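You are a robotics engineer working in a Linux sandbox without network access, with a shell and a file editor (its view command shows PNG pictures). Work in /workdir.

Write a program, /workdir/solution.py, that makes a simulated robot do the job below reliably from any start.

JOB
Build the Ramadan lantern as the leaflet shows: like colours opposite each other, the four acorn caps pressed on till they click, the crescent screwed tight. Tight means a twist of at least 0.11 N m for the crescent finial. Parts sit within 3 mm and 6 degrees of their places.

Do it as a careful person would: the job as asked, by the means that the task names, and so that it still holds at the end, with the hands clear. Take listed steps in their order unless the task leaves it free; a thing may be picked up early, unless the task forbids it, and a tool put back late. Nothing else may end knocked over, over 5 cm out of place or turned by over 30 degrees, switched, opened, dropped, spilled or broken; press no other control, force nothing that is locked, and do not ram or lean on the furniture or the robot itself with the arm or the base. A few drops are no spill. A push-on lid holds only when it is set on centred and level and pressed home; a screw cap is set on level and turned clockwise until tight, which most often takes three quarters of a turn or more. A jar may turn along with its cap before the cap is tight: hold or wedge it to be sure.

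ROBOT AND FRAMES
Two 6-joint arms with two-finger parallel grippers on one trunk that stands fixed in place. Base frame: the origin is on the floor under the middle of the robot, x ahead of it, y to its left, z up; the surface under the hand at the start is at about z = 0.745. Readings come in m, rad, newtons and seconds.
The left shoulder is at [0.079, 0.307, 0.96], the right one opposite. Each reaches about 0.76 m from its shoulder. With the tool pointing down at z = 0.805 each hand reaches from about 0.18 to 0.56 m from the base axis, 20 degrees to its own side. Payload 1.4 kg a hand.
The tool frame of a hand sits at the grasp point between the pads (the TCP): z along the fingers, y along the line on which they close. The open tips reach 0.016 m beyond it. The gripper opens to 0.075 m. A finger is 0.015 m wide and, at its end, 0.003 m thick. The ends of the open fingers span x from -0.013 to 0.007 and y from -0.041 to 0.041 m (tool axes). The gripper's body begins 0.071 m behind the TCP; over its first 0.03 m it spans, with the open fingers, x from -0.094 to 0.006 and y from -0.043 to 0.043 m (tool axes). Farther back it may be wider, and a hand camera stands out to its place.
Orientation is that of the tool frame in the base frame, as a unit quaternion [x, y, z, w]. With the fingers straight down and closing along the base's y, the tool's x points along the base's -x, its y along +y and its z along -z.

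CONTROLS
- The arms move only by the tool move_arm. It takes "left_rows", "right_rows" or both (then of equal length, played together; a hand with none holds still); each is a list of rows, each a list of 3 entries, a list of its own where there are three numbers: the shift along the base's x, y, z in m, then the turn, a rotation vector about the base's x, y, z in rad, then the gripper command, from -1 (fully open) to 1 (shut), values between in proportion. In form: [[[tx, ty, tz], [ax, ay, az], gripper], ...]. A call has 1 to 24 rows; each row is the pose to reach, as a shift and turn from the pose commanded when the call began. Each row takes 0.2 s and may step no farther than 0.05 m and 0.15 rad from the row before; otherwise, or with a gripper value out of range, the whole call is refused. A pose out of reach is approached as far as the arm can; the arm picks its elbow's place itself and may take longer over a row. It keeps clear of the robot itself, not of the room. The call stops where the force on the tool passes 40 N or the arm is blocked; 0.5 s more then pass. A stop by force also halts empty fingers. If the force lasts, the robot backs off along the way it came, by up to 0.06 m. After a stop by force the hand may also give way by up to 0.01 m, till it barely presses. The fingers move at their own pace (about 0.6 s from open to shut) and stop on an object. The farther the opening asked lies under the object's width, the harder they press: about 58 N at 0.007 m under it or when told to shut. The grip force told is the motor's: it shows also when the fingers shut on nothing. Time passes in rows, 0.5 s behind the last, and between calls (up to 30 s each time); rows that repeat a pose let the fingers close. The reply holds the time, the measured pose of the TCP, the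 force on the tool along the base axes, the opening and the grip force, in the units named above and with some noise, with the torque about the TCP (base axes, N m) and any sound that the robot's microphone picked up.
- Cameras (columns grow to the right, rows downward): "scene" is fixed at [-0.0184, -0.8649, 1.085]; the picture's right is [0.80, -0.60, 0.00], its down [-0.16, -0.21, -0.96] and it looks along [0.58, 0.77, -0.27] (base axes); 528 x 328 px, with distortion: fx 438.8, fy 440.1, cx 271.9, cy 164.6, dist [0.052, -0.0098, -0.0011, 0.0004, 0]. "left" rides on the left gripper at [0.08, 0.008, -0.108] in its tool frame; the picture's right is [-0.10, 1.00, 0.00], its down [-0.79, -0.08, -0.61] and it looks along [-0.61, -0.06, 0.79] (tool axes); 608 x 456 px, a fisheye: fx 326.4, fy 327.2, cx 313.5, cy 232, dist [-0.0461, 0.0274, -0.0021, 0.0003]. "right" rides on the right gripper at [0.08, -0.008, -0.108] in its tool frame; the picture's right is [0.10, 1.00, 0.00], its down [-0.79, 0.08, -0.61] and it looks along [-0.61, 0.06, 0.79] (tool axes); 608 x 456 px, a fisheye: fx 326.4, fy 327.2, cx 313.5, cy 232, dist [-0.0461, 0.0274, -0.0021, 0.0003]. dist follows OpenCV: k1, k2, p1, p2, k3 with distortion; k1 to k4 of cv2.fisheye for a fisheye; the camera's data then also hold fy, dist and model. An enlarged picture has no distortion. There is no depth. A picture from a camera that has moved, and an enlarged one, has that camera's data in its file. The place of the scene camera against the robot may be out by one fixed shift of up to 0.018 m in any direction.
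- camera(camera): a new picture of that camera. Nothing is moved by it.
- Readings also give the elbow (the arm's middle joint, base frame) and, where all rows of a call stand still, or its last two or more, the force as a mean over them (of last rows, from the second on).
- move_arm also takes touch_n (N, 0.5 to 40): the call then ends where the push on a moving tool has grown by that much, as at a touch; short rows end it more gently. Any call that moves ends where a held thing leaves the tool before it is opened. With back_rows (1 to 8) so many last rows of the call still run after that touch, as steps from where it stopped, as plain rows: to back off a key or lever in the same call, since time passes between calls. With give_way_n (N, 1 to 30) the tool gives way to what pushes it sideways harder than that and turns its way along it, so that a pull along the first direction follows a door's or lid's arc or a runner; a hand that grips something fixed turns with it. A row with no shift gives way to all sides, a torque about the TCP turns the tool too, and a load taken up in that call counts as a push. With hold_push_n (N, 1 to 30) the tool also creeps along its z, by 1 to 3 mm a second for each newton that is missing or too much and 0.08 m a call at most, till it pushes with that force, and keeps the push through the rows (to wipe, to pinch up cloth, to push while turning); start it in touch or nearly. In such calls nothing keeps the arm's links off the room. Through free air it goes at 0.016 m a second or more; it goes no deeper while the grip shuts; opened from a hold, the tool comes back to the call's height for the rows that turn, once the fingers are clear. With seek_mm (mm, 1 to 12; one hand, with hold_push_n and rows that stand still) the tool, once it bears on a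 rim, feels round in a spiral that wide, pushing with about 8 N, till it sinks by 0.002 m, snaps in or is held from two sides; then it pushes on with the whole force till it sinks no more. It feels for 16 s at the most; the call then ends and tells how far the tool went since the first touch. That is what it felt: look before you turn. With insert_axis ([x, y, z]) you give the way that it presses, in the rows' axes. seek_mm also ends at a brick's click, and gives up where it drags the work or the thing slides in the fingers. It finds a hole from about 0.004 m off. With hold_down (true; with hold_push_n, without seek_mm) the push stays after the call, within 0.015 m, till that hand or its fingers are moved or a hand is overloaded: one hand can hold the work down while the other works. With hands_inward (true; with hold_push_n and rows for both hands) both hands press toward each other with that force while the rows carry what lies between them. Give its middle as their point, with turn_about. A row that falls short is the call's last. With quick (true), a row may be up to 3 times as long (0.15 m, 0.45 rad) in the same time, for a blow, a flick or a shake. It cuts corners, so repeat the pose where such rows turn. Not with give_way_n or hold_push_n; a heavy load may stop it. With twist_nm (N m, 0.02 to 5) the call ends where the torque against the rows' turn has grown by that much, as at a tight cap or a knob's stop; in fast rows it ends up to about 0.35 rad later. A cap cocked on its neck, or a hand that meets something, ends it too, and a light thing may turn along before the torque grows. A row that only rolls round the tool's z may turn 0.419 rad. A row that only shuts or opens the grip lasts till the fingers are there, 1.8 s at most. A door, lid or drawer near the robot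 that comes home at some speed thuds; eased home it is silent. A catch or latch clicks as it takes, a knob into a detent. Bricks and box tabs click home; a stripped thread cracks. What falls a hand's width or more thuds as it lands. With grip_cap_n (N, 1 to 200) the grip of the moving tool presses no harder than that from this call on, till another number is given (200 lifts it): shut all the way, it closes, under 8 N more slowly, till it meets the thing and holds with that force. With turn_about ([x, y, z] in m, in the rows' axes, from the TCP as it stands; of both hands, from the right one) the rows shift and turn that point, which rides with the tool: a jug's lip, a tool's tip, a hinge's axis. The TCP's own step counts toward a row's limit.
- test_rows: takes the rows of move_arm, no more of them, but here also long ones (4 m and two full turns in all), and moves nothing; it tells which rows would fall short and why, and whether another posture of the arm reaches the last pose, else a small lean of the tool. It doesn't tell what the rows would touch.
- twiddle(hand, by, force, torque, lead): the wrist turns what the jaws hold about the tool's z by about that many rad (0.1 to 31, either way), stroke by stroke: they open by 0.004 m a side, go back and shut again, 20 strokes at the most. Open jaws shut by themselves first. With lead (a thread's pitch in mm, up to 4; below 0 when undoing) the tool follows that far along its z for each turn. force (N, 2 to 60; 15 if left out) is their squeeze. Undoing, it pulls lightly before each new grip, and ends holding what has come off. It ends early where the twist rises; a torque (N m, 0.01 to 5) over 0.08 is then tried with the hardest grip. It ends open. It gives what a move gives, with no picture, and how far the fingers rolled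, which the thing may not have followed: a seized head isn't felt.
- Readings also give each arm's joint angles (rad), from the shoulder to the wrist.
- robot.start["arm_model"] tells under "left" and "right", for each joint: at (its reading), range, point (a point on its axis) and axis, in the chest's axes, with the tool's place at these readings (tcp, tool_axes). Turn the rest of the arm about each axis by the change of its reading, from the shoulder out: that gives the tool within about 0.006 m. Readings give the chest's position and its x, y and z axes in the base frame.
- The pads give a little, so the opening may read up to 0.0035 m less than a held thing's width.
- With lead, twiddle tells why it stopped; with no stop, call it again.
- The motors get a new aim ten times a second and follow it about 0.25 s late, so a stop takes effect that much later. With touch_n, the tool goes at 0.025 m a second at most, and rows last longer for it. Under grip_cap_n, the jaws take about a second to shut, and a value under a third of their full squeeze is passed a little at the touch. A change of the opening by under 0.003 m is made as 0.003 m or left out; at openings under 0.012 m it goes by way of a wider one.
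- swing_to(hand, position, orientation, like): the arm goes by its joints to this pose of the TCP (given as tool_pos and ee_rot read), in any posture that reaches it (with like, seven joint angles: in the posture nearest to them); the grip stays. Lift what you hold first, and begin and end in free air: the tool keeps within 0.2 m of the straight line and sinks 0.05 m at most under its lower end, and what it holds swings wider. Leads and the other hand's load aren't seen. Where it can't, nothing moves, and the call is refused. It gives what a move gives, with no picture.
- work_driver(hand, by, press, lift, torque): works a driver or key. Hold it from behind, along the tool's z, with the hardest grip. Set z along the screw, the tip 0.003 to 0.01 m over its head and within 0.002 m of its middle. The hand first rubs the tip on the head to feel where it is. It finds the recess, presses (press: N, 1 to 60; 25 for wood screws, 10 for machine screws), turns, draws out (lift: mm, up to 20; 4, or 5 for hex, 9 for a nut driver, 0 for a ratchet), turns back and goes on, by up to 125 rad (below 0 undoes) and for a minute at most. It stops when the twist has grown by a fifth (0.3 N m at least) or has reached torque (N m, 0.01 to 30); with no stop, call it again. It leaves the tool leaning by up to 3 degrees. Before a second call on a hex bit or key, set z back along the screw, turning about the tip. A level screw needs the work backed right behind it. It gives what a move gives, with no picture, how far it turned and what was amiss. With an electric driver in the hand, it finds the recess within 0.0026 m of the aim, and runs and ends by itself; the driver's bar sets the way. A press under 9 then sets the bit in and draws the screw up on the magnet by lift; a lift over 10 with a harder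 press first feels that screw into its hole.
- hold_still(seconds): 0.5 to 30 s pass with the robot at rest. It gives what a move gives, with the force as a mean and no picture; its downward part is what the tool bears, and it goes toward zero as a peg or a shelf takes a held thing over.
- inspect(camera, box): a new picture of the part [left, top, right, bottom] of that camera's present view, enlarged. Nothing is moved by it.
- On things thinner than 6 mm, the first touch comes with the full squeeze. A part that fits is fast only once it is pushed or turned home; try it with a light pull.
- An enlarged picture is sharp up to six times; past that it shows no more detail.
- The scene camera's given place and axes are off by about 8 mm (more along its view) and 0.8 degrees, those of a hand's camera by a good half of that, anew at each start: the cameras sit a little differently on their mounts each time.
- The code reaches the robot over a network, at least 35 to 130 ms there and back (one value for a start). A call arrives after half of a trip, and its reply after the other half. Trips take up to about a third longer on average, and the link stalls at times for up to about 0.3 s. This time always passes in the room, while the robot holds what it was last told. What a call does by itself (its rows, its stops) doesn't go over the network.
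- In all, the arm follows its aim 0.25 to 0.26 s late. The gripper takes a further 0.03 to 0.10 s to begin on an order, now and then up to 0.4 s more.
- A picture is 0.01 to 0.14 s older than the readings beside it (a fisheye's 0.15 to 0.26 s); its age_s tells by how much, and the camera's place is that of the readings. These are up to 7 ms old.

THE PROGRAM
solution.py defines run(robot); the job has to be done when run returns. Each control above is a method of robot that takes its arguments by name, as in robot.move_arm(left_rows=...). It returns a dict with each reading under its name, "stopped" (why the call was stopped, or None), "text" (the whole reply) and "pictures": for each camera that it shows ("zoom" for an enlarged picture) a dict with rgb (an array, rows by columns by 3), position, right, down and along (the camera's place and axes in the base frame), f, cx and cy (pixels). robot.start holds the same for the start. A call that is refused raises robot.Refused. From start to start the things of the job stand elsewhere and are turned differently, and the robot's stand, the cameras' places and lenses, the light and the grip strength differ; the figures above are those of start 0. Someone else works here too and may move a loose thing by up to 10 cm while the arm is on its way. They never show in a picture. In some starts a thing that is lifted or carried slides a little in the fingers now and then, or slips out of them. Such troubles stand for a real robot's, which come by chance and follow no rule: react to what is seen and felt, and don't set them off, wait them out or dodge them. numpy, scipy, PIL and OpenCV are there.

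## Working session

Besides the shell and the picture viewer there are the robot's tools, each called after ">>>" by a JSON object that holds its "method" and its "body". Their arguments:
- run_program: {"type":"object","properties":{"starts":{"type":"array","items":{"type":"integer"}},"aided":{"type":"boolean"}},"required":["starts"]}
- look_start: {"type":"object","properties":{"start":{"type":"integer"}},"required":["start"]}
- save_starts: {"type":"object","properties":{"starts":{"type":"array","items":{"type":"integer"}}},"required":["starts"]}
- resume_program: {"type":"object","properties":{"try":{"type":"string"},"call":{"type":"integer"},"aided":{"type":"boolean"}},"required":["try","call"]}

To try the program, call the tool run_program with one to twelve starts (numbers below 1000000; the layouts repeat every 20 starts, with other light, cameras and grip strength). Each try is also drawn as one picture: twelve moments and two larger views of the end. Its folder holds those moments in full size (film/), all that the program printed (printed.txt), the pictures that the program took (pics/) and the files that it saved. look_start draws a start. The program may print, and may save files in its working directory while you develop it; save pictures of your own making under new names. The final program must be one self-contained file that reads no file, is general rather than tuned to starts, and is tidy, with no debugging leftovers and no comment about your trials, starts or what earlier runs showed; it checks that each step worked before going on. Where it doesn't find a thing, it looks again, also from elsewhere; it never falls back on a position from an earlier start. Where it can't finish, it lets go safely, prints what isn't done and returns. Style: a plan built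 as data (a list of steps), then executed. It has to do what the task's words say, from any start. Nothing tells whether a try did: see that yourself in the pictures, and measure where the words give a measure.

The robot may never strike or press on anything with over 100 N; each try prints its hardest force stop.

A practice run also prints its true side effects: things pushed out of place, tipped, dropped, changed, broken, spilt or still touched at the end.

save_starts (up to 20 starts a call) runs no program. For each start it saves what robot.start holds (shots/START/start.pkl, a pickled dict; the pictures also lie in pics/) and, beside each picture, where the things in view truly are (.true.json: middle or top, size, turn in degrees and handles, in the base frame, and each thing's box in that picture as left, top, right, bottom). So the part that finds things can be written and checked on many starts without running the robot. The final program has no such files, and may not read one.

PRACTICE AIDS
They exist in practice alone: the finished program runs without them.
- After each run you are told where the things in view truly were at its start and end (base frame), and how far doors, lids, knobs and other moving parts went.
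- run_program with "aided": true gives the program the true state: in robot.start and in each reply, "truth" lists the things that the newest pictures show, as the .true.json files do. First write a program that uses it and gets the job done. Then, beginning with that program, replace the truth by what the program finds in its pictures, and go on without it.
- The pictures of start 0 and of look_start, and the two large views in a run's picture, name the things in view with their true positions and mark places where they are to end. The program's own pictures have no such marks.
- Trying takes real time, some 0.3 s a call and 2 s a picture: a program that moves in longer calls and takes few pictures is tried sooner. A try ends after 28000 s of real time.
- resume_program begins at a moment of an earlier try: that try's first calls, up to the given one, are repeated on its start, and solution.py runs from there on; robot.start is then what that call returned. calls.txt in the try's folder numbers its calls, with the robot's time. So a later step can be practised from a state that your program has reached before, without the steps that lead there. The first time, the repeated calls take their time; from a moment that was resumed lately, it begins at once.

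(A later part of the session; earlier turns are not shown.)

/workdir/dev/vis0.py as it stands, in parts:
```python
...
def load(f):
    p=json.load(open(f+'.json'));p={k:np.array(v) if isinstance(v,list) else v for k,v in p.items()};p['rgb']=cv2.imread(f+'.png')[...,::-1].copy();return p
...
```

```bash
cd /workdir && cat dev/harness.py dev/dry.py dev/ed.py dev/fresh.py dev/res.py; cat build.py; ls runs | tail -20
```

```text
"""dev harness: logs, overlays, state pickles for resume"""
import sys; sys.path.insert(0,'/workdir/dev')
from dv import *
import core, os, traceback
LOG=None;NOW=[0.0];CALLS=[]
def log(*a):
    global LOG
    if LOG is None: LOG=open('log.txt','a')
    print('%6.1f'%NOW[0],*a,file=LOG,flush=True)
class Rec:
    def __init__(s,r): s._r=r;s.start=r.start;s.Refused=r.Refused;NOW[0]=r.start.get('t',0)
    def __getattr__(s,n):
        f=getattr(s._r,n)
        def g(**k):
            try: r=f(**k)
            except s.Refused as e: log('REFUSED',n,e);raise
            NOW[0]=r.get('t',NOW[0]);NC[0]+=1
            std=('stopped','text','t','pictures','arm_model','truth','chest position','chest axes')
            ex={a:b for a,b in r.items() if a not in std and not a.startswith(('left_','right_')) and 'joints allow' not in a}
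            if n not in('camera','inspect') and (r.get('stopped') or ex): log('  !',n,r.get('stopped'),ex)
            return r
        return g
def mmdeg(d): return np.round(np.r_[d[:3]*1e3,np.degrees(d[3:])],1).tolist()
NF=[0];FITS=[]
_fit=core.fit_shape
def name_of(shape):
    for k in (BASE,)+LARGEST_FIRST:
        if k.shape is shape or (len(k.shape.creases)==len(shape.creases) and len(k.shape.blocks)==len(shape.blocks)): return k.name.split()[-1]
    return 'lantern'
def note_fit(who,f,picture,shape,guess,others,extra=''):
    d=difference(f.pose,guess)
    if who=='check_hold': T=inverse(picture.tool);d=difference(T@f.pose,T@guess)
    log('   fit%03d'%NF[0],who,name_of(shape),'q%.2f n%d s%.1f'%(f.quality,f.count,f.surprise),mmdeg(d),extra)
    os.makedirs('fits',exist_ok=True)
    cv2.imwrite('fits/%03d.jpg'%NF[0],label(draw(picture,[(shape,f.pose)],others=others),'%d %s %s %.2f'%(NF[0],who,name_of(shape),f.quality))[...,::-1])
def fit_logged(picture,shape,guess,root,others=(),colour=None,tries=3):
    f=_fit(picture,shape,guess,root,others,colour,tries);FITS.append((f,picture,shape,guess,others));del FITS[:-14]
    if sys._getframe(1).f_code.co_name=='watch_hold':
        NF[0]+=1;note_fit('watch',f,picture,shape,guess,others,'own %s'%mmdeg(difference(inverse(guess)@f.pose,np.eye(4))));keep('watch',picture,shape,guess,root,others,colour)
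    return f
core.fit_shape=fit_logged
_lk=core.likeliest
def lk(picture,shape,guess,roots,others=(),colour=None):
    f=_lk(picture,shape,guess,roots,others,colour);who=sys._getframe(1).f_code.co_name;NF[0]+=1
    near,far=FITS[-len(roots)][0],FITS[-1][0]
    note_fit(who,f,picture,shape,guess,others,('FAR near%.2f'%near.quality) if f is not near else 'far%+.2f'%(far.quality-near.quality))
    keep(who,picture,shape,guess,roots,others,colour)
    return f
core.likeliest=lk
def keep(who,p,*rest):
    os.makedirs('fits',exist_ok=True)
    P(open('fits/%03d.pkl'%NF[0],'wb')).dump((who,NC[0],{k:v for k,v in p.shot.items() if k!='rgb'},p.tool,p.camera,p.wood,p.gripper)+rest)
def load_fit(run,n):
    who,nc,shot,tool,camera,wood,gripper,*rest=load_state(f'/workdir/runs/{run}/fits/{n:03d}.pkl',None)
    p=Picture.__new__(Picture);p.shot,p.tool,p.camera,p.wood,p.gripper=shot,tool,camera,wood,gripper
    for f in glob.glob(f'/workdir/runs/{run}/pics/*.json'):
        j=json.load(open(f))
        if np.allclose(j.get('position',[9]*3),shot['position'],atol=2e-4) and abs(j['cx']-shot['cx'])<.2 and abs(j['f']-shot['f'])<.2: p.rgb=cv2.imread(f[:-5]+'.png')[...,::-1].copy();break
    return (who,p,*rest)
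_ex=Bench.examine
def ex(s,arm,kind,pose,others,anew=False):
    del FITS[:]
    try: return _ex(s,arm,kind,pose,others,anew)
    finally:
        if FITS: f,p,sh,g,o=max(FITS,key=lambda e:e[0].merit());NF[0]+=1;note_fit('examine',f,p,sh,pose,o);keep('examine',p,kind,pose,o)
Bench.examine=ex
NC=[0]
_play=Arm.play
def play(s,commands,**o):
    r=_play(s,commands,**o);R=s.reply
    CALLS.append((NOW[0],s.name,s.command,s.joints,s.lag,R[s.name+'_ft_force'],R[s.name+'_moment'],s.width))
    who=[sys._getframe(i).f_code.co_name for i in (1,2,3,4,5)]
    if 'travel' not in who:
        w=[x for x in who if x not in('shake_through','glide','follow')][0]
        sw=strain_for(s.joints,UP,s.weight_at);wt=s.weight-(sw@(s.joints-s.goal+s.lag-USUAL_LAG))/(sw@sw)
        log('     %-11s n%-2d off'%(w,len(commands)),mmdeg(difference(s.tool,s.aim)),'z %.1f'%(s.tool[2,3]*1e3-745),'F',R[s.name+'_ft_force'],'w %.1f'%(s.width*1e3),('M %s'%R[s.name+'_moment'] if w in('twist','stroke','relax') else ''),'W %.2f'%wt if s.weight and w=='settle' else '')
    return r
Arm.play=play
def wrap(cls,name,fmt):
    f=getattr(cls,name)
    def g(s,*a,**k):
        log(' >',name,fmt(s,*a,**k));return f(s,*a,**k)
    setattr(cls,name,g)
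def tl(T): return 'tilt %.0f head %.0f'%(np.degrees(np.arctan2(-T[2,0],-T[2,2])),np.degrees(np.arctan2(-T[0,1],T[1,1])))
wrap(Handler,'put_down',lambda s,arm,p:f'{p[0][:3,3]}')
wrap(Builder,'drag',lambda s,t,p:f'{t.arm.name} {t.pose[:2,3]} {np.degrees(yaw_of(t.pose)):.0f} -> {drawn(t.pose,p)[0][:2,3]} {np.degrees(yaw_of(drawn(t.pose,p)[0])):.0f}')
_ts=Bench.take_stock;NS=[0]
def ts(s,survey):
    NS[0]+=1;P(open('survey%d.pkl'%NS[0],'wb')).dump(([(p.shot,p.joints,p.strain,p.wood,p.tool,p.camera) for p in survey.pictures],s.lantern,s.built))
    _ts(s,survey);log(' stock',s.lantern[:2,3],[(t.kind.name.split()[-1],*np.round(t.middle[:2]*1e3).astype(int).tolist())+(('lying',) if t.pose[2,2]<.9 and t.kind not in (CAP,CRESCENT) else ()) for t in s.loose])
Bench.take_stock=ts
KINDS={k.name:k for k in (BASE,LEAFLET)+LARGEST_FIRST}
class P(pickle.Pickler):
    def persistent_id(s,o):
        if isinstance(o,Rec): return ('robot',)
        if isinstance(o,Kind): return ('kind',o.name)
        if isinstance(o,Shape):
            for n,k in KINDS.items():
                if k.shape is o: return ('shape',n)
def load_state(f,robot):
    class U(pickle.Unpickler):
        def persistent_load(s,p): return robot if p[0]=='robot' else KINDS[p[1]] if p[0]=='kind' else KINDS[p[1]].shape
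    b=U(open(f,'rb')).load()
    fresh=Builder.__new__(Builder)
    return b
core.print=lambda *a:(log('SAID',*a),print(*a))
_carry=Handler.carry
def carry(s,arm,*a):
    r=_carry(s,arm,*a);log(' > carry',tl(arm.aim),'room %.2f'%joint_room(arm.goal));return r
Handler.carry=carry
wrap(Handler,'grasp',lambda s,th,d,take:f'{th.kind.name} {take.arm.name} at {th.middle} {tl(take.tool)} cost {take.cost:.2f}')
wrap(Handler,'clasp',lambda s,h,k,_:f'{k.name} {h.arm.name} {tl(h.tool)} cost {h.cost:.2f} yaw {np.degrees(yaw_of(inverse(s.lantern)@h.pose)):.0f} z {h.pose[2,3]*1e3-745:.1f}')
_sp=Builder.stands_on_pin
def sp(s,step):
    r=_sp(s,step)
    if r is not None: log(' > on pin',mmdeg(difference(r,step.seat)))
    return r
Builder.stands_on_pin=sp
def dev_run(robot,resume=None,until=99,strict=True,hook=None):
    robot=Rec(robot);first=0
    if isinstance(resume,list):
        t=robot.start['t'];c=[(abs(float(l.split()[0])-t),f,int(l.split()[2])) for f in [f'/workdir/runs/{r}/log.txt' for r in resume] for l in open(f) if l.split()[1:2]==['STEP']]
        _,f,n=min(c);resume=f.split('/')[-2]+'/state%02d.pkl'%n;print('resuming',resume)
    if resume:
        b=load_state('/workdir/runs/'+resume,robot);first=int(resume[-6:-4])
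        for a in b.arms: a.note(robot.start)
    else: b=Builder(robot)
    if hook: hook(b)
    try:
        for i,step in list(enumerate(PLAN))[first:until]:
            P(open('state%02d.pkl'%i,'wb')).dump(b);log('STEP',i,step.text);t0=time.process_time()
            if strict: step.action(b,step)
            else: b.carry_out(step)
        i+=1;P(open('state%02d.pkl'%i,'wb')).dump(b);log('STEP',i,'end');print('done')
        if i==len(PLAN): b.stand_back()
    except Trouble as e:
        log('TROUBLE',e);print('step',i,step.text,':',e)
    finally: pickle.dump(CALLS,open('calls.pkl','wb'))
    return b
def load_pics(run,n=1):
    L,lantern,built=load_state(f'/workdir/runs/{run}/survey{n}.pkl',None);out=[]
    for shot,joints,strain,wood,tool,camera in L:
        p=Picture.__new__(Picture);p.shot,p.joints,p.strain,p.wood,p.tool,p.camera=shot,joints,strain,wood,tool,camera;p.rgb=np.asarray(shot['rgb']);p.gripper=gripper_shape(NARROW_GAP,camera=False);out.append(p)
    return out,lantern,built
"""dry.py RUN... : runs the plan from state01 on an ideal robot with ideal sight (planning logic only)"""
import sys; sys.path.insert(0,'/workdir/dev')
import harness
from harness import *
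import core,os
os.makedirs('/tmp/dry',exist_ok=True);os.chdir('/tmp/dry')
B=[None];TW=[0]
def play(s,commands,**o):
    before=s.joints;b=B[0];s.command=commands[-1];s.joints=s.goal.copy();s.heard+=' snap' if s.push[2]<-9 else '';NOW[0]+=.2*len(commands)+.6
    if s.push[2]<-.5 and s.push[2]>-3: s.joints=s.model.joints(shift(z=-.0015)@s.aim)
    if sys._getframe(4).f_code.co_name=='start_thread' and not s.push[2] and s.aim[2,3]>s.model.tool(before)[2,3]+.003: s.joints=before
    s.width=s.gap if s.gap>0 else s.held_width
    if o.get('twist_nm'):
        TW[0]+=len(commands)*.035
        if TW[0]>8: s.joints=s.goal=before;return 'twist'
Arm.play=play
Arm.take_command=lambda s:None
def look(s,points=None): return Picture(s.lens,s.model,s.joints,s.command-s.joints,s.width)
Arm.look=look
rng=np.random.default_rng(0)
def fit(picture,shape,guess,root,others=(),colour=None,tries=3):
    who=sys._getframe(1).f_code.co_name;q=.8
    if who=='fit_resting': guess=sys._getframe(3).f_locals['pose']
    return Fit(guess,q,spread(.3,.3,.2,.2)**2,100)
core.fit_shape=fit;core.likeliest=harness._lk;Bench.examine=harness._ex
_shut=Handler.shut
def shut(s,arm,grip,kind): arm.held_width=grip.width;_shut(s,arm,grip,kind)
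Handler.shut=shut
V=len(sys.argv)==2
def lg(*a):
    if V and str(a[0]).startswith(' >'): print(*a)
harness.log=lg
for run in sys.argv[1:]:
    b=load_state(f'/workdir/runs/{run}/state01.pkl',None);B[0]=b;[a.__dict__.update(held=None,grip=None,way_out=None) for a in b.arms];out=[];t00=time.time();NOW[0]=0
    for i,step in list(enumerate(PLAN))[1:]:
        t0=time.time()
        try: step.action(b,step)
        except Trouble as e:
            out.append(f'{i}:{e}');pass
            for a in b.arms: a.held=a.way_out=None
            if step.seat is not None and step.action.__name__!='press':
                b.built.append(Thing(step.kind,step.seat))
                for t in b.loose:
                    if t.kind is step.kind: b.loose.remove(t);break
        if V: print(i,step.text,'%.1fs'%(time.time()-t0),'%.0f'%NOW[0])
    print(run,b.lantern[:2,3],'cpu %.0f sim %.0f'%(time.time()-t00,NOW[0]),out,flush=True)
def sub(f,a,b,n=1):
    f='/workdir/'+f;s=open(f).read(); assert a in s,(f,a); open(f,'w').write(s.replace(a,b,n))
def span(f,a,b,new):
    f='/workdir/'+f;s=open(f).read(); i=s.index(a); j=s.index(b,i) if b else len(s); open(f,'w').write(s[:i]+new+s[j:])
"""fresh.py UNTIL [loose]"""
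import sys,subprocess
subprocess.run(['python3','/workdir/build.py'])
open('/workdir/solution.py','w').write(f"import sys; sys.path.insert(0,'/workdir/dev')\nfrom harness import *\ndef run(robot): dev_run(robot,until={sys.argv[1]},strict={len(sys.argv)<3})\n")
"""res.py RUN[,RUN..] STEP [UNTIL] [loose] -> writes solution.py that resumes, prints call no."""
import sys,subprocess,os
runs,step=sys.argv[1].split(','),int(sys.argv[2]);until=int(sys.argv[3]) if len(sys.argv)>3 else 99
subprocess.run(['python3','/workdir/build.py'])
open('/workdir/solution.py','w').write(f"import sys; sys.path.insert(0,'/workdir/dev')\nfrom harness import *\ndef run(robot): dev_run(robot,resume={runs},until={until},strict={len(sys.argv)<5})\n")
for run in runs: subprocess.run(['python3','/workdir/dev/at.py',run,str(step)])
import glob,sys
text='\n\n'.join(open(f).read().rstrip('\n')+'\n' for f in sorted(glob.glob('/workdir/src/*.py')))
open('/workdir/dev/core.py','w').write(text)
if sys.argv[1:]==['final']: open('/workdir/solution.py','w').write(text)
023_start14
023_start5
024_start0
025_start14
026_start14
027_start14
028_start14
029_start14
030_start21
030_start22
030_start23
030_start24
030_start26
030_start27
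030_start28
030_start29
030_start30
030_start32
030_start33
030_start35
```

```bash
cd /workdir && for s in 21 22 23 24 26 27 28 29 30 32 33 35; do echo "== $s"; cat runs/030_start$s/printed.txt | cut -c1-170; done
```

```text
== 21
While trying to slide pillar 2 over its rod: the pillar does not go in
While trying to press acorn cap 2 onto its rod: something is in the fingers' way
done
== 22
While trying to draw the base within reach: the base is not where it was
While trying to press acorn cap 4 onto its rod: the acorn cap is not where it was
done
== 23
While trying to press acorn cap 4 onto its rod: the right arm was stopped: stopped in row 6 (right hand): the held thing left the tool; the commanded pose is now the meas
While trying to set the dome into the collar: the dome is not in the fingers as it should be
While trying to set the dome into the collar: the dome is not in the fingers as it should be
While trying to set the dome into the collar: the dome is not in the fingers as it should be
While trying to set the dome into the collar: the lantern is not where it was
While trying to set the dome into the collar: the lantern is not where it was
While trying to set the dome into the collar: the lantern is not where it was
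step 17 set the dome into the collar : 6 tries have failed
== 24
While trying to press acorn cap 1 onto its rod: the acorn cap has moved
While trying to set the dome into the collar: the dome does not go in
done
== 26
While trying to press acorn cap 3 onto its rod: something is in the fingers' way
While trying to press acorn cap 3 onto its rod: something is in the fingers' way
done
== 27
While trying to press acorn cap 2 onto its rod: the acorn cap has moved
While trying to set the dome into the collar: the dome does not sit in its place
done
== 28
While trying to slide a red pane into the grooves: there is no free way for the right hand
While trying to slide a red pane into the grooves: there is no free way for the right hand
While trying to slide a red pane into the grooves: there is no free way for the right hand
While trying to press acorn cap 1 onto its rod: the fingers missed the acorn cap
done
== 29
While trying to press acorn cap 2 onto its rod: something is in the fingers' way
While trying to press acorn cap 2 onto its rod: something is in the fingers' way
While trying to press acorn cap 4 onto its rod: the left arm was stopped: it fell short
While trying to press acorn cap 4 onto its rod: the left arm was stopped: it fell short
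While trying to press acorn cap 4 onto its rod: the left arm was stopped: it fell short
While trying to press acorn cap 4 onto its rod: the left arm was stopped: it fell short
While trying to press acorn cap 4 onto its rod: the left arm was stopped: it fell short
done
== 30
While trying to slide a red pane into the grooves: the red pane does not go in
While trying to slide a red pane into the grooves: the red pane does not go in
While trying to slide a red pane into the grooves: the red pane does not go in
While trying to press acorn cap 2 onto its rod: the acorn cap has moved
While trying to press acorn cap 3 onto its rod: the acorn cap is not where it was
While trying to press acorn cap 3 onto its rod: something is in the fingers' way
While trying to press acorn cap 3 onto its rod: something is in the fingers' way
While trying to press acorn cap 3 onto its rod: something is in the fingers' way
While trying to screw the crescent onto the dome: the crescent is not where it was
While trying to screw the crescent onto the dome: the crescent is not where it was
While trying to screw the crescent onto the dome: the crescent cannot be got at
While trying to screw the crescent onto the dome: the crescent cannot be got at
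While trying to screw the crescent onto the dome: the crescent cannot be got at
While trying to screw the crescent onto the dome: the crescent cannot be got at
step 18 screw the crescent onto the dome : 6 tries have failed
== 32
While trying to slide pillar 3 over its rod: the pillar is not in the fingers as it should be
While trying to slide pillar 3 over its rod: the pillar is not in the fingers as it should be
While trying to slide pillar 3 over its rod: the pillar is not in the fingers as it should be
While trying to slide pillar 3 over its rod: the pillar is not where it was
While trying to slide pillar 4 over its rod: the pillar cannot be got at
While trying to slide pillar 4 over its rod: the pillar cannot be got at
While trying to slide pillar 4 over its rod: the pillar cannot be got at
While trying to slide pillar 4 over its rod: the pillar cannot be got at
While trying to slide pillar 4 over its rod: the pillar cannot be got at
While trying to slide pillar 4 over its rod: the pillar cannot be got at
step 7 slide pillar 4 over its rod : 6 tries have failed
== 33
While trying to set the candle holder into the base: something is in the fingers' way
While trying to slide a green pane into the grooves: the green pane has moved
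While trying to press acorn cap 2 onto its rod: something is in the fingers' way
While trying to press acorn cap 2 onto its rod: the right arm was stopped: it fell short
While trying to press acorn cap 2 onto its rod: the right arm was stopped: it fell short
While trying to press acorn cap 2 onto its rod: the right arm was stopped: it fell short
While trying to press acorn cap 2 onto its rod: the right arm was stopped: it fell short
While trying to press acorn cap 2 onto its rod: the right arm was stopped: it fell short
step 14 press acorn cap 2 onto its rod : 6 tries have failed
== 35
While trying to press acorn cap 1 onto its rod: the acorn cap is not where it was
While trying to press acorn cap 3 onto its rod: the acorn cap is not in the fingers as it should be
While trying to press acorn cap 3 onto its rod: the lantern is not where it was
While trying to press acorn cap 3 onto its rod: the lantern is not where it was
While trying to press acorn cap 3 onto its rod: the lantern is not where it was
While trying to press acorn cap 3 onto its rod: the acorn cap is not in the fingers as it should be
While trying to press acorn cap 3 onto its rod: the lantern is not where it was
step 15 press acorn cap 3 onto its rod : 6 tries have failed
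```

```bash
cd /workdir && cat dev/said; grep -h "check_hold" runs/030_start*/log.txt | awk '{print $4}' | sort | uniq -c; grep -H "check_hold" runs/030_start*/log.txt | grep -E "FAR|q0\.[0-4]" | sed 's#runs/030_##' | cut -c1-170
```

```text
#!/bin/bash
# said RUN PATTERN [before] [after] [nth]: log around the nth SAID line that matches
/workdir/dev/lg $1 "${6:-settle|set_gap|withdraw|relax}" | cut -c1-${W:-170} | awk -v p="$2" -v b=${3:-8} -v a=${4:-0} -v nth=${5:-1} '{l[NR]=$0} /SAID/ && $0~p {c++; if(c==nth) m=NR} END{for(i=m-b;i<=m+a;i++) print l[i]}'
     36 candle
    193 cap
     24 crescent
     32 dome
     36 holder
    143 pane
    146 pillar
     33 plate
start21/log.txt: 418.8    fit037 check_hold pillar q0.83 n333 s0.6 [1.3, -0.4, 1.9, 0.3, 0.2, 0.1] FAR near0.60
start21/log.txt: 532.4    fit055 check_hold pillar q0.82 n331 s0.7 [0.7, -0.1, 2.5, 0.0, -0.2, 0.0] FAR near0.66
start21/log.txt:1192.5    fit144 check_hold cap q0.79 n107 s0.5 [0.6, 0.1, -1.7, 0.0, 3.0, -0.0] FAR near0.67
start22/log.txt:1015.8    fit119 check_hold cap q0.80 n103 s0.7 [-1.3, -0.1, -1.3, 0.0, -0.1, -0.1] FAR near0.31
start23/log.txt:1196.2    fit171 check_hold cap q0.77 n86 s2.6 [0.7, 0.8, -1.0, 3.3, 0.4, -1.1] FAR near0.61
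start23/log.txt:1598.3    fit192 check_hold dome q0.69 n234 s0.8 [-1.6, -0.1, -2.0, 0.3, -0.7, 0.4] FAR near0.35
start23/log.txt:1602.3    fit193 check_hold dome q0.68 n250 s1.0 [1.4, 0.1, 3.3, -0.3, -0.7, -0.2] FAR near0.39
start24/log.txt:1481.0    fit190 check_hold dome q0.68 n271 s1.2 [-1.3, -0.6, -2.4, -0.2, -1.2, 0.7] FAR near0.47
start26/log.txt: 313.2    fit023 check_hold pillar q0.84 n332 s1.2 [-1.2, -1.2, -1.7, 0.5, 0.2, 0.2] FAR near0.67
start26/log.txt: 366.8    fit032 check_hold pillar q0.84 n332 s1.2 [-1.8, -1.3, -1.3, 0.4, -0.1, -0.1] FAR near0.58
start26/log.txt: 423.5    fit041 check_hold pillar q0.77 n338 s1.0 [-0.8, -1.2, -1.8, 0.5, -0.3, 0.3] FAR near0.65
start26/log.txt: 495.4    fit051 check_hold pillar q0.79 n332 s0.4 [0.4, -0.3, 1.4, 0.2, -0.4, -0.1] FAR near0.62
start27/log.txt: 865.2    fit117 check_hold cap q0.76 n46 s1.4 [-1.5, 0.3, 1.9, -0.9, -4.2, -1.3] FAR near0.54
start28/log.txt:1085.5    fit127 check_hold cap q0.81 n107 s1.1 [2.8, 0.2, -1.3, -0.0, -0.4, 0.2] FAR near0.35
start32/log.txt: 335.6    fit026 check_hold pillar q0.82 n267 s0.6 [-0.2, -0.1, 0.7, 0.2, 0.5, 0.5] FAR near0.75
start32/log.txt: 389.5    fit033 check_hold pillar q0.82 n268 s0.8 [-0.2, -0.2, 1.0, 0.3, 0.6, 0.6] FAR near0.75
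start32/log.txt: 440.4    fit041 check_hold pillar q0.36 n250 s2.8 [1.0, -1.0, -0.1, 1.0, 0.4, -0.1] far+0.07
start32/log.txt: 484.5    fit042 check_hold pillar q0.45 n273 s2.6 [2.6, -0.8, 5.7, 0.7, -0.3, -2.5] FAR near0.37
start32/log.txt: 526.8    fit043 check_hold pillar q0.44 n254 s2.2 [1.5, -1.0, 5.6, 0.9, -1.1, -1.3] FAR near0.33
start35/log.txt:1221.9    fit151 check_hold cap q0.42 n35 s1.5 [0.2, 0.2, -0.7, -0.1, -0.4, -0.1] far-0.31
start35/log.txt:1472.9    fit163 check_hold cap q0.40 n35 s1.5 [0.1, 0.3, -0.6, -0.1, -0.4, -0.1] far+0.09
```

```bash
cd /workdir && W=200 dev/said 030_start23 "dome is not in" 14 30 1 "XXX" | cut -c1-200; echo; W=200 dev/said 030_start32 "pillar is not in" 8 22 1 "XXX"
```

```text
1344.9 press_on n12 off [1.3,-1,0,0.3,0.1,-0.1] z 130.9 w 13.4 
1345.7 relax n1 off [1.2,0.2,-0.2,0.3,-0.1,-0.2] z 130.7 w 13.1 M [0.04,0.06,-0.03] 
1346.6 set_gap n1 off [0.6,0.3,-0.2,0.2,0,-0.1] z 130.7 w 28.2 
1349.1 withdraw n9 off [-2.2,-0.3,-0.9,0,0.2,0.2] z 175.6 w 28.2 
1349.1 STEP 17 set the dome into the collar
1354.3 fit183 examine dome q0.68 n316 s1.1 [-3.1,-0.5,0.2,-0.3,0.3,-1.7] 
1354.3 > grasp dome right at [ 0.462 -0.457 0.787] tilt 20 head 28 cost 0.86
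1360.2 fit184 grasp dome q0.62 n265 s2.9 [-2,1,-1,-0.1,-0.1,0.2] far+0.01
1363.7 settle n13 off [2,-0.5,2.8,-0.2,-0.4,0.1] z 42.4 w 70.7 
1366.3 settle n10 off [0.6,0.7,-0.2,-0.1,-0.2,0] z 39.5 w 70.7 
1369.2 reach_down n12 off [0.8,1.7,-0,-0,0.1,0.3] z 23.6 w 70.7 
1371.6 reach_down n9 off [0.1,-0.1,-0.6,-0,0.1,0] z 23.0 w 70.7 
1373.2 set_gap n2 off [-0.4,-0,-0.7,0,0.2,0] z 22.9 w 57.3 
1375.6 withdraw n9 off [-2.7,-0.2,-4.8,0.5,0.6,-0.1] z 62.8 w 53.8 
1375.6 SAID While trying to set the dome into the collar: the dome is not in the fingers as it should be
1412.4 > carry tilt 20 head 80 room 0.48
1412.4 SAID While trying to set the dome into the collar: the dome is not in the fingers as it should be
1413.1 relax n1 off [-0.2,-0.5,0.1,-0.1,0.1,-0.1] z 169.2 w 53.8 M [0.06,-0.03,0.01] 
1414.3 withdraw n3 off [-1.3,-0,-3.2,-0.5,0.4,0.3] z 164.9 w 53.8 
1450.5 > carry tilt 20 head 80 room 0.48
1450.5 SAID While trying to set the dome into the collar: the dome is not in the fingers as it should be
1451.3 relax n1 off [-0.1,-0.6,-0,-0.2,-0,-0] z 168.9 w 53.8 M [0.04,0,-0.03] 
1452.4 withdraw n3 off [-2.1,-1.9,-3.5,-0.6,0.5,0.1] z 164.6 w 53.8 
1486.3 > put_down [ 0.38 -0.38 0.75]
1492.3 > carry tilt 20 head -30 room 0.82
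1495.6 settle n14 off [-0.7,-0.3,1.1,0.1,0,0.1] z 34.7 w 53.8 W 0.99
1498.6 put_down n12 off [0.9,0.3,13.6,0,-0.4,0.1] z 35.3 w 53.8 
1500.5 release n7 off [-0.5,0.5,-0.4,0.1,0.1,-0.1] z 34.9 w 53.8 
1501.5 set_gap n1 off [-1.3,0.4,-0.9,0.1,0.3,-0.2] z 34.4 w 70.7 
1503.4 withdraw n7 off [-1.3,-0.1,-1.7,0.4,0.2,0.1] z 65.9 w 70.7 
1505.5 fit185 examine dome q0.71 n285 s0.8 [1.7,-1.5,-11.5,-0.3,0.4,-0.4] 
1505.5 > grasp dome right at [ 0.363 -0.441 0.787] tilt 20 head -30 cost 0.82
1508.2 fit186 grasp dome q0.60 n270 s2.2 [-0.4,0.5,1.2,-0.2,0,0.3] far+0.01
1511.8 settle n13 off [0.6,0.5,1.1,-0.2,-0.1,0.1] z 42.7 w 70.7 
1514.8 reach_down n12 off [-0.9,-1.3,-0.4,0.1,0.2,-0.3] z 25.2 w 70.7 
1516.4 set_gap n2 off [-0.7,-0.5,-0.5,0.1,0.2,-0.1] z 25.2 w 57.0 
1518.8 withdraw n9 off [0.6,1.9,-1.3,0.3,-0,0.5] z 68.3 w 57.0 
1518.8 fit187 check_hold dome q0.67 n238 s2.7 [0.4,-0,-1.3,0.1,-0.1,0.2] far+0.01
1523.4 > carry tilt 20 head 81 room 0.47
1523.4 fit188 check_hold dome q0.69 n238 s0.9 [0.1,0.1,-0.2,-0.1,-0.4,0] far-0.00
1523.4 fit189 sight_lantern lantern q0.25 n898 s1.3 [0.3,0.3,-0.4,0.1,-0,-0.2] far+0.04
1523.4 SAID While trying to set the dome into the collar: the lantern is not where it was
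1526.0 relax n1 off [-0.1,-1.6,-1,-0.3,0.3,-0.3] z 171.2 w 57.0 M [0.03,-0.05,0.02] 
1527.1 withdraw n3 off [-0,-0.5,-3.6,-0.4,0.3,0.1] z 163.6 w 57.0 
1560.3 > put_down [ 0.38 -0.38 0.75]

 420.0 > grasp pillar left at [0.48 0.22 0.797] tilt 10 head -92 cost 0.60
 427.0 fit040 grasp pillar q0.84 n269 s2.6 [0.4,-2.4,0.4,-0.1,-0,-0] far+0.00
 430.9 settle n13 off [-1.3,2,-0.6,0.1,0.1,0.3] z 106.5 w 28.6 
 433.6 settle n10 off [0.2,-0.1,0.9,0,-0.2,0.1] z 108.1 w 28.6 
 436.7 reach_down n12 off [-1.3,0.2,-0.7,0.2,0.2,0.1] z 90.4 w 28.6 
 437.9 set_gap n2 off [-0.7,0.7,-0.9,0.2,-0,0.2] z 90.3 w 15.6 
 440.4 withdraw n9 off [0.9,-0.3,-1.3,0.2,-0.2,-0.1] z 133.9 w 15.1 
 440.4 fit041 check_hold pillar q0.36 n250 s2.8 [1,-1,-0.1,1,0.4,-0.1] far+0.07
 440.4 SAID While trying to slide pillar 3 over its rod: the pillar is not in the fingers as it should be
 484.5 > carry tilt 10 head -32 room 0.34
 484.5 fit042 check_hold pillar q0.45 n273 s2.6 [2.6,-0.8,5.7,0.7,-0.3,-2.5] FAR near0.37
 484.5 SAID While trying to slide pillar 3 over its rod: the pillar is not in the fingers as it should be
 486.0 relax n1 off [0.2,0.8,-0.1,0.1,0.1,-0] z 226.8 w 15.1 M [0.02,0.06,-0.02] 
 487.2 withdraw n3 off [1,0.4,0.4,-0,0.1,0.3] z 224.9 w 15.1 
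 526.8 > carry tilt 10 head -32 room 0.34
 526.8 fit043 check_hold pillar q0.44 n254 s2.2 [1.5,-1,5.6,0.9,-1.1,-1.3] FAR near0.33
 526.8 SAID While trying to slide pillar 3 over its rod: the pillar is not in the fingers as it should be
 528.4 relax n1 off [-0.2,-0.1,-0.3,0,0,-0] z 226.1 w 15.1 M [0.02,0.03,-0.03] 
 529.7 withdraw n3 off [0.9,1.1,-1.1,0.1,-0,0.2] z 223.4 w 15.1 
 563.7 > put_down [0.57 0.07 0.745]
 570.6 > carry tilt 10 head 0 room 0.50
 574.1 settle n14 off [2.7,1.4,13.9,-0.1,-1.1,0.1] z 113.9 w 15.1 W -3.42
 576.8 settle n10 off [6.2,-0.7,14.2,0,-2,-0] z 114.2 w 15.0 W -5.92
 579.4 settle n10 off [7.6,2,14.6,-0.1,-2.3,0.2] z 114.5 w 15.0 W -8.67
 582.5 put_down n12 off [-7.1,1.5,-21.7,0.2,2.5,0.1] z 66.2 w 15.0 
 585.0 release n9 off [-8.7,-0.2,-20.7,0.2,2.2,-0.2] z 45.4 w 15.1 
 586.0 set_gap n1 off [-9.7,0.2,-20.5,0.3,2.5,-0.1] z 45.7 w 28.1 
 589.1 withdraw n12 off [-7.3,-0.8,-22.4,0.5,2.9,0.1] z 111.6 w 28.1 
 591.7 fit044 examine pillar q0.35 n168 s2.8 [-52,1,36.6,70.7,73.7,59.6] 
 599.3 fit045 examine pillar q0.31 n193 s1.2 [54.1,3.7,27,66.3,-65.8,-72.8] 
 599.3 SAID While trying to slide pillar 3 over its rod: the pillar is not where it was
```

```bash
cd /workdir && cat > /tmp/a1.py <<'EOF'
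import re,glob,numpy as np,pickle
offs=[]
for f in glob.glob('runs/030_start*/log.txt'):
    for l in open(f):
        m=re.search(r'settle\s+n\d+\s+off \[([^\]]*)\]',l)
        if m: offs.append((np.linalg.norm([float(x) for x in m.group(1).split(',')[:3]]),f[5:16],l.strip()[:120]))
offs.sort(reverse=True);print(len(offs),np.percentile([o[0] for o in offs],[50,90,99]))
for o in offs[:12]: print(o)
L=[]
for f in glob.glob('runs/030_start*/calls.pkl'):
    c=pickle.load(open(f,'rb'));lag=np.array([x[4] for x in c]);print(f[5:16],np.round(lag.min(0)*1e3),np.round(lag.max(0)*1e3))
EOF
python3 /tmp/a1.py; W=160 dev/said 030_start30 "red pane does not" 3 26 3 "settle|set_gap|withdraw|relax|feel_down"; W=160 dev/said 030_start28 "no free way" 6 22 3 "settle|set_gap|withdraw|relax|feel_down"
```

```text
1534 [1.72046505 3.25729949 7.02828558]
(np.float64(27.348126078398863), '030_start32', '697.8      settle      n13 off [-7.8, 0.8, -26.2, 0.3, 2.9, -0.0] z 80.7 F [-0.7, -0.2, -1.6] w 28.1')
(np.float64(16.580711685570073), '030_start32', '579.4      settle      n10 off [7.6, 2.0, 14.6, -0.1, -2.3, 0.2] z 114.5 F [-0.5, -0.1, 11.1] w 15.0  W -8.67')
(np.float64(15.510319145652677), '030_start32', '576.8      settle      n10 off [6.2, -0.7, 14.2, 0.0, -2.0, -0.0] z 114.2 F [-0.3, 1.2, 7.1] w 15.0  W -5.92')
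(np.float64(14.228843944607728), '030_start32', '574.1      settle      n14 off [2.7, 1.4, 13.9, -0.1, -1.1, 0.1] z 113.9 F [-3.5, 0.3, 2.7] w 15.1  W -3.42')
(np.float64(13.170041761513135), '030_start32', '700.4      settle      n10 off [-3.8, 0.5, -12.6, 0.1, 1.4, 0.1] z 94.3 F [-6.4, 1.4, -0.9] w 28.1')
(np.float64(11.559411749738825), '030_start33', '1105.1      settle      n13 off [7.6, -1.9, 8.5, 0.3, -1.7, -0.4] z 48.4 F [8.8, 1.7, -1.8] w 28.7')
(np.float64(9.635870484808313), '030_start29', '848.9      settle      n12 off [1.4, -0.8, -9.5, -0.3, 0.5, -0.1] z 136.1 F [8.2, 10.6, 0.0] w 55.7  W 3.79')
(np.float64(8.907300376657341), '030_start22', '906.7      settle      n12 off [-0.3, -0.2, -8.9, -0.8, 0.4, 0.1] z 133.9 F [0.1, 1.1, -3.2] w 55.7  W 1.89')
(np.float64(8.20121942152507), '030_start32', '703.1      settle      n10 off [-2.6, -1.1, -7.7, 0.2, 0.7, -0.0] z 99.2 F [-1.8, 0.2, -0.4] w 28.1')
(np.float64(7.598026059444651), '030_start27', '843.5      settle      n13 off [3.8, 2.7, 6.0, 0.1, -0.9, 0.5] z 45.0 F [0.5, -1.2, 1.0] w 27.7')
(np.float64(7.5013332148358804), '030_start22', '958.0      settle      n13 off [5.1, 2.5, 4.9, 0.6, -1.3, 0.1] z 43.9 F [2.2, 1.2, -1.1] w 27.8')
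(np.float64(7.471278337741139), '030_start33', '1062.7      settle      n10 off [-3.3, 0.2, -6.7, -0.7, 0.5, 0.5] z 138.2 F [-6.7, -6.3, -5.0] w 55.4  W 3.22')
030_start30 [ -1.  -8.  -2. -10.  -6.  -4.] [ 1. 10. 18.  5.  1.  2.]
030_start21 [ -3.  -3.  -2. -11.  -6. -35.] [ 4.  7.  9. 35.  4. 16.]
030_start35 [-2. -0. -1. -8. -6. -2.] [ 1.  7. 11.  6.  2.  1.]
030_start26 [-1. -1. -2. -7. -2. -4.] [ 3. 11. 12.  2.  7.  2.]
030_start24 [-2. -3. -6. -6. -2. -3.] [1. 8. 6. 4. 6. 8.]
030_start33 [-3. -1. -8. -5. -1. -5.] [ 0. 13. 19.  5.  2.  0.]
030_start32 [ -0. -45. -17.  -4.  -2.  -2.] [ 1.  2.  7. 12.  0.  0.]
030_start23 [-2. -1.  0. -6. -1. -2.] [ 1. 10.  8.  5.  3.  1.]
030_start27 [-1. -1. -1. -8. -1. -2.] [ 1. 10.  7.  3.  7.  7.]
030_start29 [-1. -2.  1. -9. -5. -3.] [ 1. 10. 10.  5.  8.  4.]
030_start28 [-0. -5.  3. -5. -7. -1.] [ 3.  9. 10.  7.  2.  3.]
030_start22 [-1. -3. -1. -5. -2. -1.] [ 4. 12.  8.  4.  5.  9.]
 632.7 fit079 check_hold pane q0.67 n72 s1.4 [-0.1,0.6,0.4,-0.3,0.2,-0.2] far+0.00
 632.7 fit080 sight_lantern lantern q0.62 n1160 s1.9 [0.1,0.9,0.5,-0.2,0.1,0] far+0.01
 646.0 insert n18 off [0.4,-0.2,14,-0.8,-0.4,0.2] z 112.6 w 2.0 
 652.8 SAID While trying to slide a red pane into the grooves: the red pane does not go in
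 657.7 > put_down [0.5 0.15 0.745]
 660.5 > carry tilt -20 head 60 room 0.45
 669.4 put_down n12 off [0.8,0.1,4.1,0,-0.3,-0.1] z 81.3 w 2.0 
 671.0 release n5 off [-0,0.1,-0.1,0.1,0,-0] z 81.1 w 2.0 
 677.9 fit081 examine pane q0.76 n211 s2.6 [1.1,0.5,-2.1,0.7,0.1,-179.9] 
 677.9 > grasp red pane right at [0.402 0.161 0.789] tilt 30 head 60 cost 1.67
 686.9 fit082 grasp pane q0.62 n111 s3.0 [-1.9,2.2,0,0.2,0,0.2] far-0.02
 696.0 reach_down n12 off [0.9,0.6,1.2,0.2,-0.1,0] z 81.5 w 17.7 
 699.6 fit083 check_hold pane q0.73 n82 s3.0 [0.8,0.9,-1.3,-0.5,0.1,-0.2] far+0.00
 702.4 > carry tilt 30 head 57 room 0.48
 702.4 fit084 check_hold pane q0.81 n64 s1.1 [0.2,-0.4,-0,0.3,0.2,0.2] far+0.00
 702.4 fit085 sight_lantern lantern q0.63 n1201 s1.5 [0.2,0.4,0.5,-0.1,0.1,0.1] far+0.00
 706.5 fit086 sight_lantern lantern q0.65 n1602 s1.6 [-0.7,-1.2,-0.2,-0.1,0.1,-0.2] far-0.00
 710.4 fit087 watch pane q0.57 n192 s1.9 [1.2,-1.6,-0.6,-0.3,-0.5,0.6] own [-0.7,-1.8,-0.6,-0.6,-0,0.6]
 710.4 fit088 sight_lantern lantern q0.61 n1205 s2.1 [0.6,1.2,0.6,-0,0.1,0.2] far+0.00
 715.0 fit089 check_hold pane q0.75 n64 s3.5 [-1.2,1.5,0.4,0.1,-0.4,0.8] far+0.00
 715.0 fit090 sight_lantern lantern q0.61 n1268 s2.0 [-0.5,1,0.7,-0,0.1,0.2] far+0.00
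 730.8 insert n18 off [-0.5,-0.5,0.2,-0.1,0,0] z 101.1 w 2.0 
 734.4 release n5 off [-0.2,0.9,0.3,0,-0.1,0.2] z 99.2 w 2.0 
 739.9 fit091 sight_lantern lantern q0.60 n1193 s1.4 [0.5,-0.1,0.4,0,0.1,-0.2] far-0.00
 739.9 fit092 check_seat pane q0.83 n64 s1.6 [-0.3,0.6,0.4,0,0.1,0.4] far+0.02
 739.9 STEP 9 slide a red pane into the grooves
 746.9 fit093 examine pane q0.35 n211 s2.2 [6.9,-5,-0.2,-0.2,-0.3,139.5] 
 746.9 > grasp red pane left at [0.555 0.348 0.795] tilt 20 head 85 cost 0.90
 753.4 fit094 grasp pane q0.61 n111 s3.0 [0.4,2.1,1.4,0.1,-0.2,0.2] far+0.04
 760.0 reach_down n12 off [-0.8,-3.3,-3.1,-0.4,0.3,-0.2] z 84.3 w 18.0 
 644.9 fit074 check_hold pane q0.74 n76 s0.2 [-0.1,-0,0.1,-0,-0,0] far+0.00
 644.9 fit075 sight_lantern lantern q0.72 n1672 s1.9 [0.2,0.3,-0.1,-0.2,0.2,-0] far+0.00
 649.0 SAID While trying to slide a red pane into the grooves: there is no free way for the right hand
 652.3 > carry tilt 10 head -115 room 0.24
 652.3 fit076 check_hold pane q0.78 n76 s0.2 [-0,-0,0.1,-0,0,0] far+0.00
 652.3 fit077 sight_lantern lantern q0.73 n1676 s1.8 [-0.3,-0.1,-0.1,-0.2,0.2,-0] far+0.00
 656.3 SAID While trying to slide a red pane into the grooves: there is no free way for the right hand
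 658.5 > put_down [0.41 0.18 0.75]
 663.2 > carry tilt 10 head 0 room 0.57
 672.4 put_down n12 off [0.1,1,2.3,0.1,0.1,0.1] z 86.5 w 2.1 
 674.0 release n5 off [0.3,0.8,0.5,0.1,0,0.1] z 87.0 w 2.1 
 679.4 fit078 examine pane q0.73 n211 s2.9 [-0.7,1.1,0.4,-0.3,0.7,-180] 
 679.4 > grasp red pane left at [0.409 0.182 0.795] tilt 20 head 0 cost 0.53
 684.2 fit079 grasp pane q0.73 n111 s0.7 [0.3,-0.6,-0,-0,-0,0] far+0.00
 693.7 reach_down n12 off [-1.4,-0.4,-0.6,0,0.3,-0.3] z 85.8 w 18.1 
 697.4 fit080 check_hold pane q0.77 n76 s0.9 [-0.4,0.1,-0.1,-0.1,0.1,0.1] far+0.00
 702.4 > carry tilt 20 head -115 room 0.32
 702.4 fit081 check_hold pane q0.73 n76 s0.4 [-0.1,0.1,0.1,-0.1,-0,0] far+0.00
 702.4 fit082 sight_lantern lantern q0.73 n1606 s1.6 [0.1,-0,0.2,-0.1,0.2,0.1] far+0.00
 709.1 fit083 sight_lantern lantern q0.74 n1489 s1.5 [-0.6,0.2,-0.5,-0,0.1,-0.1] far+0.01
 715.8 fit084 watch pane q0.72 n196 s1.0 [0.3,0.3,-0.4,-0.2,0.2,-0.5] own [-0.4,0.2,-0.4,-0.1,-0.2,-0.5]
 715.8 fit085 sight_lantern lantern q0.73 n1621 s1.6 [0.6,-0.1,0.1,-0.1,0.2,0.1] far-0.00
 720.9 fit086 check_hold pane q0.77 n77 s2.0 [-0.4,-0.2,-0.3,-0.3,0.2,-0.3] far+0.00
 720.9 fit087 sight_lantern lantern q0.73 n1536 s2.5 [-1.7,-1.5,0.2,-0.2,0.2,-0.2] far+0.01
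 737.5 insert n18 off [-0.1,0.7,-1.3,0.3,-0.5,0] z 97.8 w 2.1 
 741.2 release n5 off [1,1.3,-0.3,-0.1,-0.1,0.2] z 97.9 w 2.1 
 746.9 fit088 sight_lantern lantern q0.70 n1556 s3.1 [2.1,2.3,-0,-0.1,0.2,0.3] far-0.00
 746.9 fit089 check_seat pane q0.85 n64 s1.0 [-0.3,0.2,0,-0.3,-0,0.1] far+0.01
 746.9 STEP 10 slide a green pane into the grooves
```

```bash
cd /workdir && W=150 dev/said 030_start21 "pillar does not" 42 22 1 "XXX"
```

```text
 323.1 fit022 grasp pillar q0.70 n353 s2.3 [1.2,0.1,-0.2,0.2,-0.4,-0.2] far+0.00
 327.0 settle n13 off [1.4,1.3,0,0,0,0.4] z 106.8 w 28.8 
 329.6 settle n10 off [0.3,1.2,-0.2,-0.1,0.1,0.4] z 106.6 w 28.8 
 332.6 reach_down n12 off [0.9,0.5,0.3,0.2,-0.2,0.1] z 91.1 w 28.8 
 333.9 set_gap n2 off [1,0.7,0.3,0.2,-0.2,0.3] z 91.1 w 15.6 
 336.3 withdraw n9 off [-0.8,0.3,-0.9,0.2,-0,0] z 133.9 w 15.6 
 336.3 fit023 check_hold pillar q0.75 n351 s1.9 [0.1,-0.9,-0.7,0.4,0.2,-0.1] far+0.02
 340.0 > carry tilt 10 head -67 room 0.28
 340.0 fit024 check_hold pillar q0.76 n350 s0.5 [0.1,0,-0.2,-0,0,-0.1] far-0.00
 340.0 fit025 sight_lantern lantern q0.70 n642 s0.7 [0.5,-0.1,0,0.1,-0,0.2] far+0.00
 344.3 settle n12 off [0.1,0.4,-0.3,-0,0.1,0.2] z 208.2 w 15.6 W 1.47
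 344.3 fit026 check_hold pillar q0.75 n350 s0.3 [0,0.1,-0.2,-0,-0,0] far+0.00
 344.3 fit027 sight_lantern lantern q0.72 n638 s0.5 [-0.2,-0.3,0.1,-0,-0,0] far+0.00
 348.3 settle n10 off [0.3,0.5,-0.2,0.1,0.1,-0] z 208.2 w 15.6 W 1.47
 350.9 feel_down n10 off [-0.2,-0.3,-4.5,0.2,0.5,-0.1] z 196.3 w 15.6 
 356.1 insert n23 off [0.3,0.2,1.4,-0.1,0.2,0.2] z 105.7 w 15.6 
 358.6 feel_down n9 off [0.7,1.8,-1.9,-0,0.2,0.1] z 97.7 w 15.6 
 360.2 release n5 off [-0.9,-1.4,0.3,-0.3,0,0.1] z 97.9 w 15.6 
 361.2 set_gap n1 off [0,-0.4,0.3,-0.4,0.1,0.3] z 98.0 w 28.8 
 366.1 withdraw n21 off [0.6,0.8,-1.6,0.1,0.1,0.2] z 223.4 w 28.8 
 366.1 fit028 sight_lantern lantern q0.73 n691 s1.0 [0.9,0.6,0.1,-0.1,0,0.1] far-0.00
 366.1 fit029 check_seat pillar q0.80 n306 s0.8 [0.1,0.1,0.1,-0,0.2,0.5] far+0.00
 366.1 STEP 5 slide pillar 2 over its rod
 370.2 fit030 examine pillar q0.81 n353 s0.8 [-0.5,-0.4,0,0.2,-0.2,55] 
 370.2 > grasp pillar left at [0.402 0.214 0.798] tilt 30 head -1 cost 0.55
 374.6 fit031 grasp pillar q0.80 n351 s1.2 [0.3,0.5,0.7,-0,-0.1,0.2] far-0.00
 378.4 settle n13 off [-0.8,0.7,-0.3,0.1,0.2,0] z 106.9 w 28.8 
 381.4 reach_down n12 off [0.7,0.5,0.4,-0.1,-0.1,0.1] z 91.6 w 28.8 
 382.7 set_gap n2 off [0.8,0.5,0.5,-0.2,-0.1,0.3] z 91.7 w 15.6 
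 385.1 withdraw n9 off [-0,-1.2,-1.1,0,-0.2,0.1] z 134.1 w 15.6 
 385.1 fit032 check_hold pillar q0.82 n335 s1.5 [-0.7,0.2,-0.1,-0.2,-0.1,0.2] far+0.01
 388.8 > carry tilt 30 head -67 room 0.34
 388.8 fit033 check_hold pillar q0.82 n332 s1.1 [0,-0.2,0.1,0.2,0.2,0.2] far+0.02
 388.8 fit034 sight_lantern lantern q0.77 n279 s1.4 [-1.3,-0.6,0.3,-0,0,-0.1] far+0.00
 393.1 settle n12 off [0.4,0.4,0,0.1,0,0.1] z 208.9 w 15.6 W 1.57
 393.1 fit035 check_hold pillar q0.85 n332 s0.4 [-0.1,-0,0.2,0,0,0] far-0.00
 393.1 fit036 sight_lantern lantern q0.76 n301 s0.7 [0.4,0.6,-0,0.1,0,0.1] far+0.00
 396.9 settle n10 off [0.1,0.2,-1.1,-0.1,0.2,-0] z 207.6 w 15.6 W 1.42
 399.5 feel_down n10 off [1.3,0.9,-2.3,-0.1,-0.1,0] z 198.8 w 15.6 
 404.7 insert n23 off [0.3,-0.4,0,-0.1,0.1,-0] z 104.7 w 15.6 
 407.2 feel_down n9 off [1,0.2,0.2,-0.1,-0,0.2] z 100.1 w 15.6 
 412.0 feel_down n21 off [-0.7,-0.5,0.4,-0.1,0,-0.1] z 100.2 w 15.6 
 412.0 SAID While trying to slide pillar 2 over its rod: the pillar does not go in
 412.9 relax n1 off [-0.2,-0.1,-0.1,0,-0,-0.1] z 100.1 w 15.6 M [-0.03,0.01,0.01] 
 417.6 withdraw n20 off [-1,-0.1,-1,0.2,0,0.1] z 224.0 w 15.6 
 418.8 > carry tilt 30 head -66 room 0.35
 418.8 fit037 check_hold pillar q0.83 n333 s0.6 [1.3,-0.4,1.9,0.3,0.2,0.1] FAR near0.60
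 418.8 fit038 sight_lantern lantern q0.76 n269 s0.6 [-0.3,-0.6,0.1,-0,-0,-0] far+0.00
 422.8 settle n11 off [0.2,1,-0.2,-0,0.1,0.2] z 210.8 w 15.6 W 1.40
 422.8 fit039 check_hold pillar q0.84 n333 s0.3 [-0.1,0,0.1,-0,-0,-0] far-0.00
 422.8 fit040 sight_lantern lantern q0.76 n293 s0.8 [0.7,0.4,0.2,-0,-0,0.1] far+0.01
 426.6 settle n10 off [-0.5,-0.3,0.7,-0,0,-0.1] z 212.0 w 15.6 W 1.50
 429.2 feel_down n10 off [0.7,0.6,-0.4,-0.2,-0.1,0.1] z 203.3 w 15.6 
 434.4 insert n23 off [-1.2,-1.4,3.1,-0.3,-0.1,-0.1] z 110.3 w 15.6 
 436.9 feel_down n9 off [-0.7,-0.6,-2.7,0.1,-0,-0.1] z 99.7 w 15.6 
 438.5 release n5 off [-0.4,-0.8,0.3,0,-0,0.2] z 100.1 w 15.6 
 439.6 set_gap n1 off [-0.7,-1.1,0.4,0,-0,0.1] z 100.1 w 28.8 
 444.2 withdraw n20 off [1.4,1.5,-2.4,0.4,0.1,0.5] z 222.8 w 28.8 
 444.2 fit041 sight_lantern lantern q0.75 n235 s0.6 [0.1,0.7,0,-0,0,0.1] far+0.00
 444.2 fit042 check_seat pillar q0.87 n302 s1.0 [-0.3,-0.1,-0.2,-0.1,0.2,0.2] far+0.02
 444.2 STEP 6 slide pillar 3 over its rod
 447.7 fit043 examine pillar q0.80 n354 s0.7 [-0.5,0.4,-0.1,0,-0.2,55.2] 
 447.7 > grasp pillar left at [0.466 0.213 0.797] tilt 10 head -0 cost 0.59
 453.2 fit044 grasp pillar q0.79 n353 s2.2 [-0.2,1,1.5,0.2,-0.2,0.1] far+0.01
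 457.0 settle n13 off [-0,0.5,0.8,0,-0.2,-0] z 109.2 w 28.8 
```

```bash
cd /workdir && cat > /tmp/a2.py <<'EOF'
import pickle,numpy as np
c=pickle.load(open('runs/030_start21/calls.pkl','rb'))
last=None
for x in c:
    if np.abs(x[4]).max()>0.013 and (last is None or not np.allclose(last,x[4])): print(x[0],x[1],np.round(x[4]*1e3),np.round(x[3],2));last=x[4]
EOF
python3 /tmp/a2.py | head -20
```

```text
1669.2 right [ -3.   4.  -2.  35.   3. -35.] [ 0.33  0.58  1.63  1.24 -1.42 -1.83]
1673.6 right [ -3.   4.   1.  31.   4. -29.] [ 0.33  0.58  1.61  1.29 -1.42 -1.88]
2588.9 left [  4.  -3.   8. -11.   2.  15.] [-0.94  0.53  1.11  1.33 -0.47 -1.29]
2592.5 left [  4.  -3.   8. -11.   2.  16.] [-0.94  0.52  1.23  1.22 -0.46 -1.29]
```

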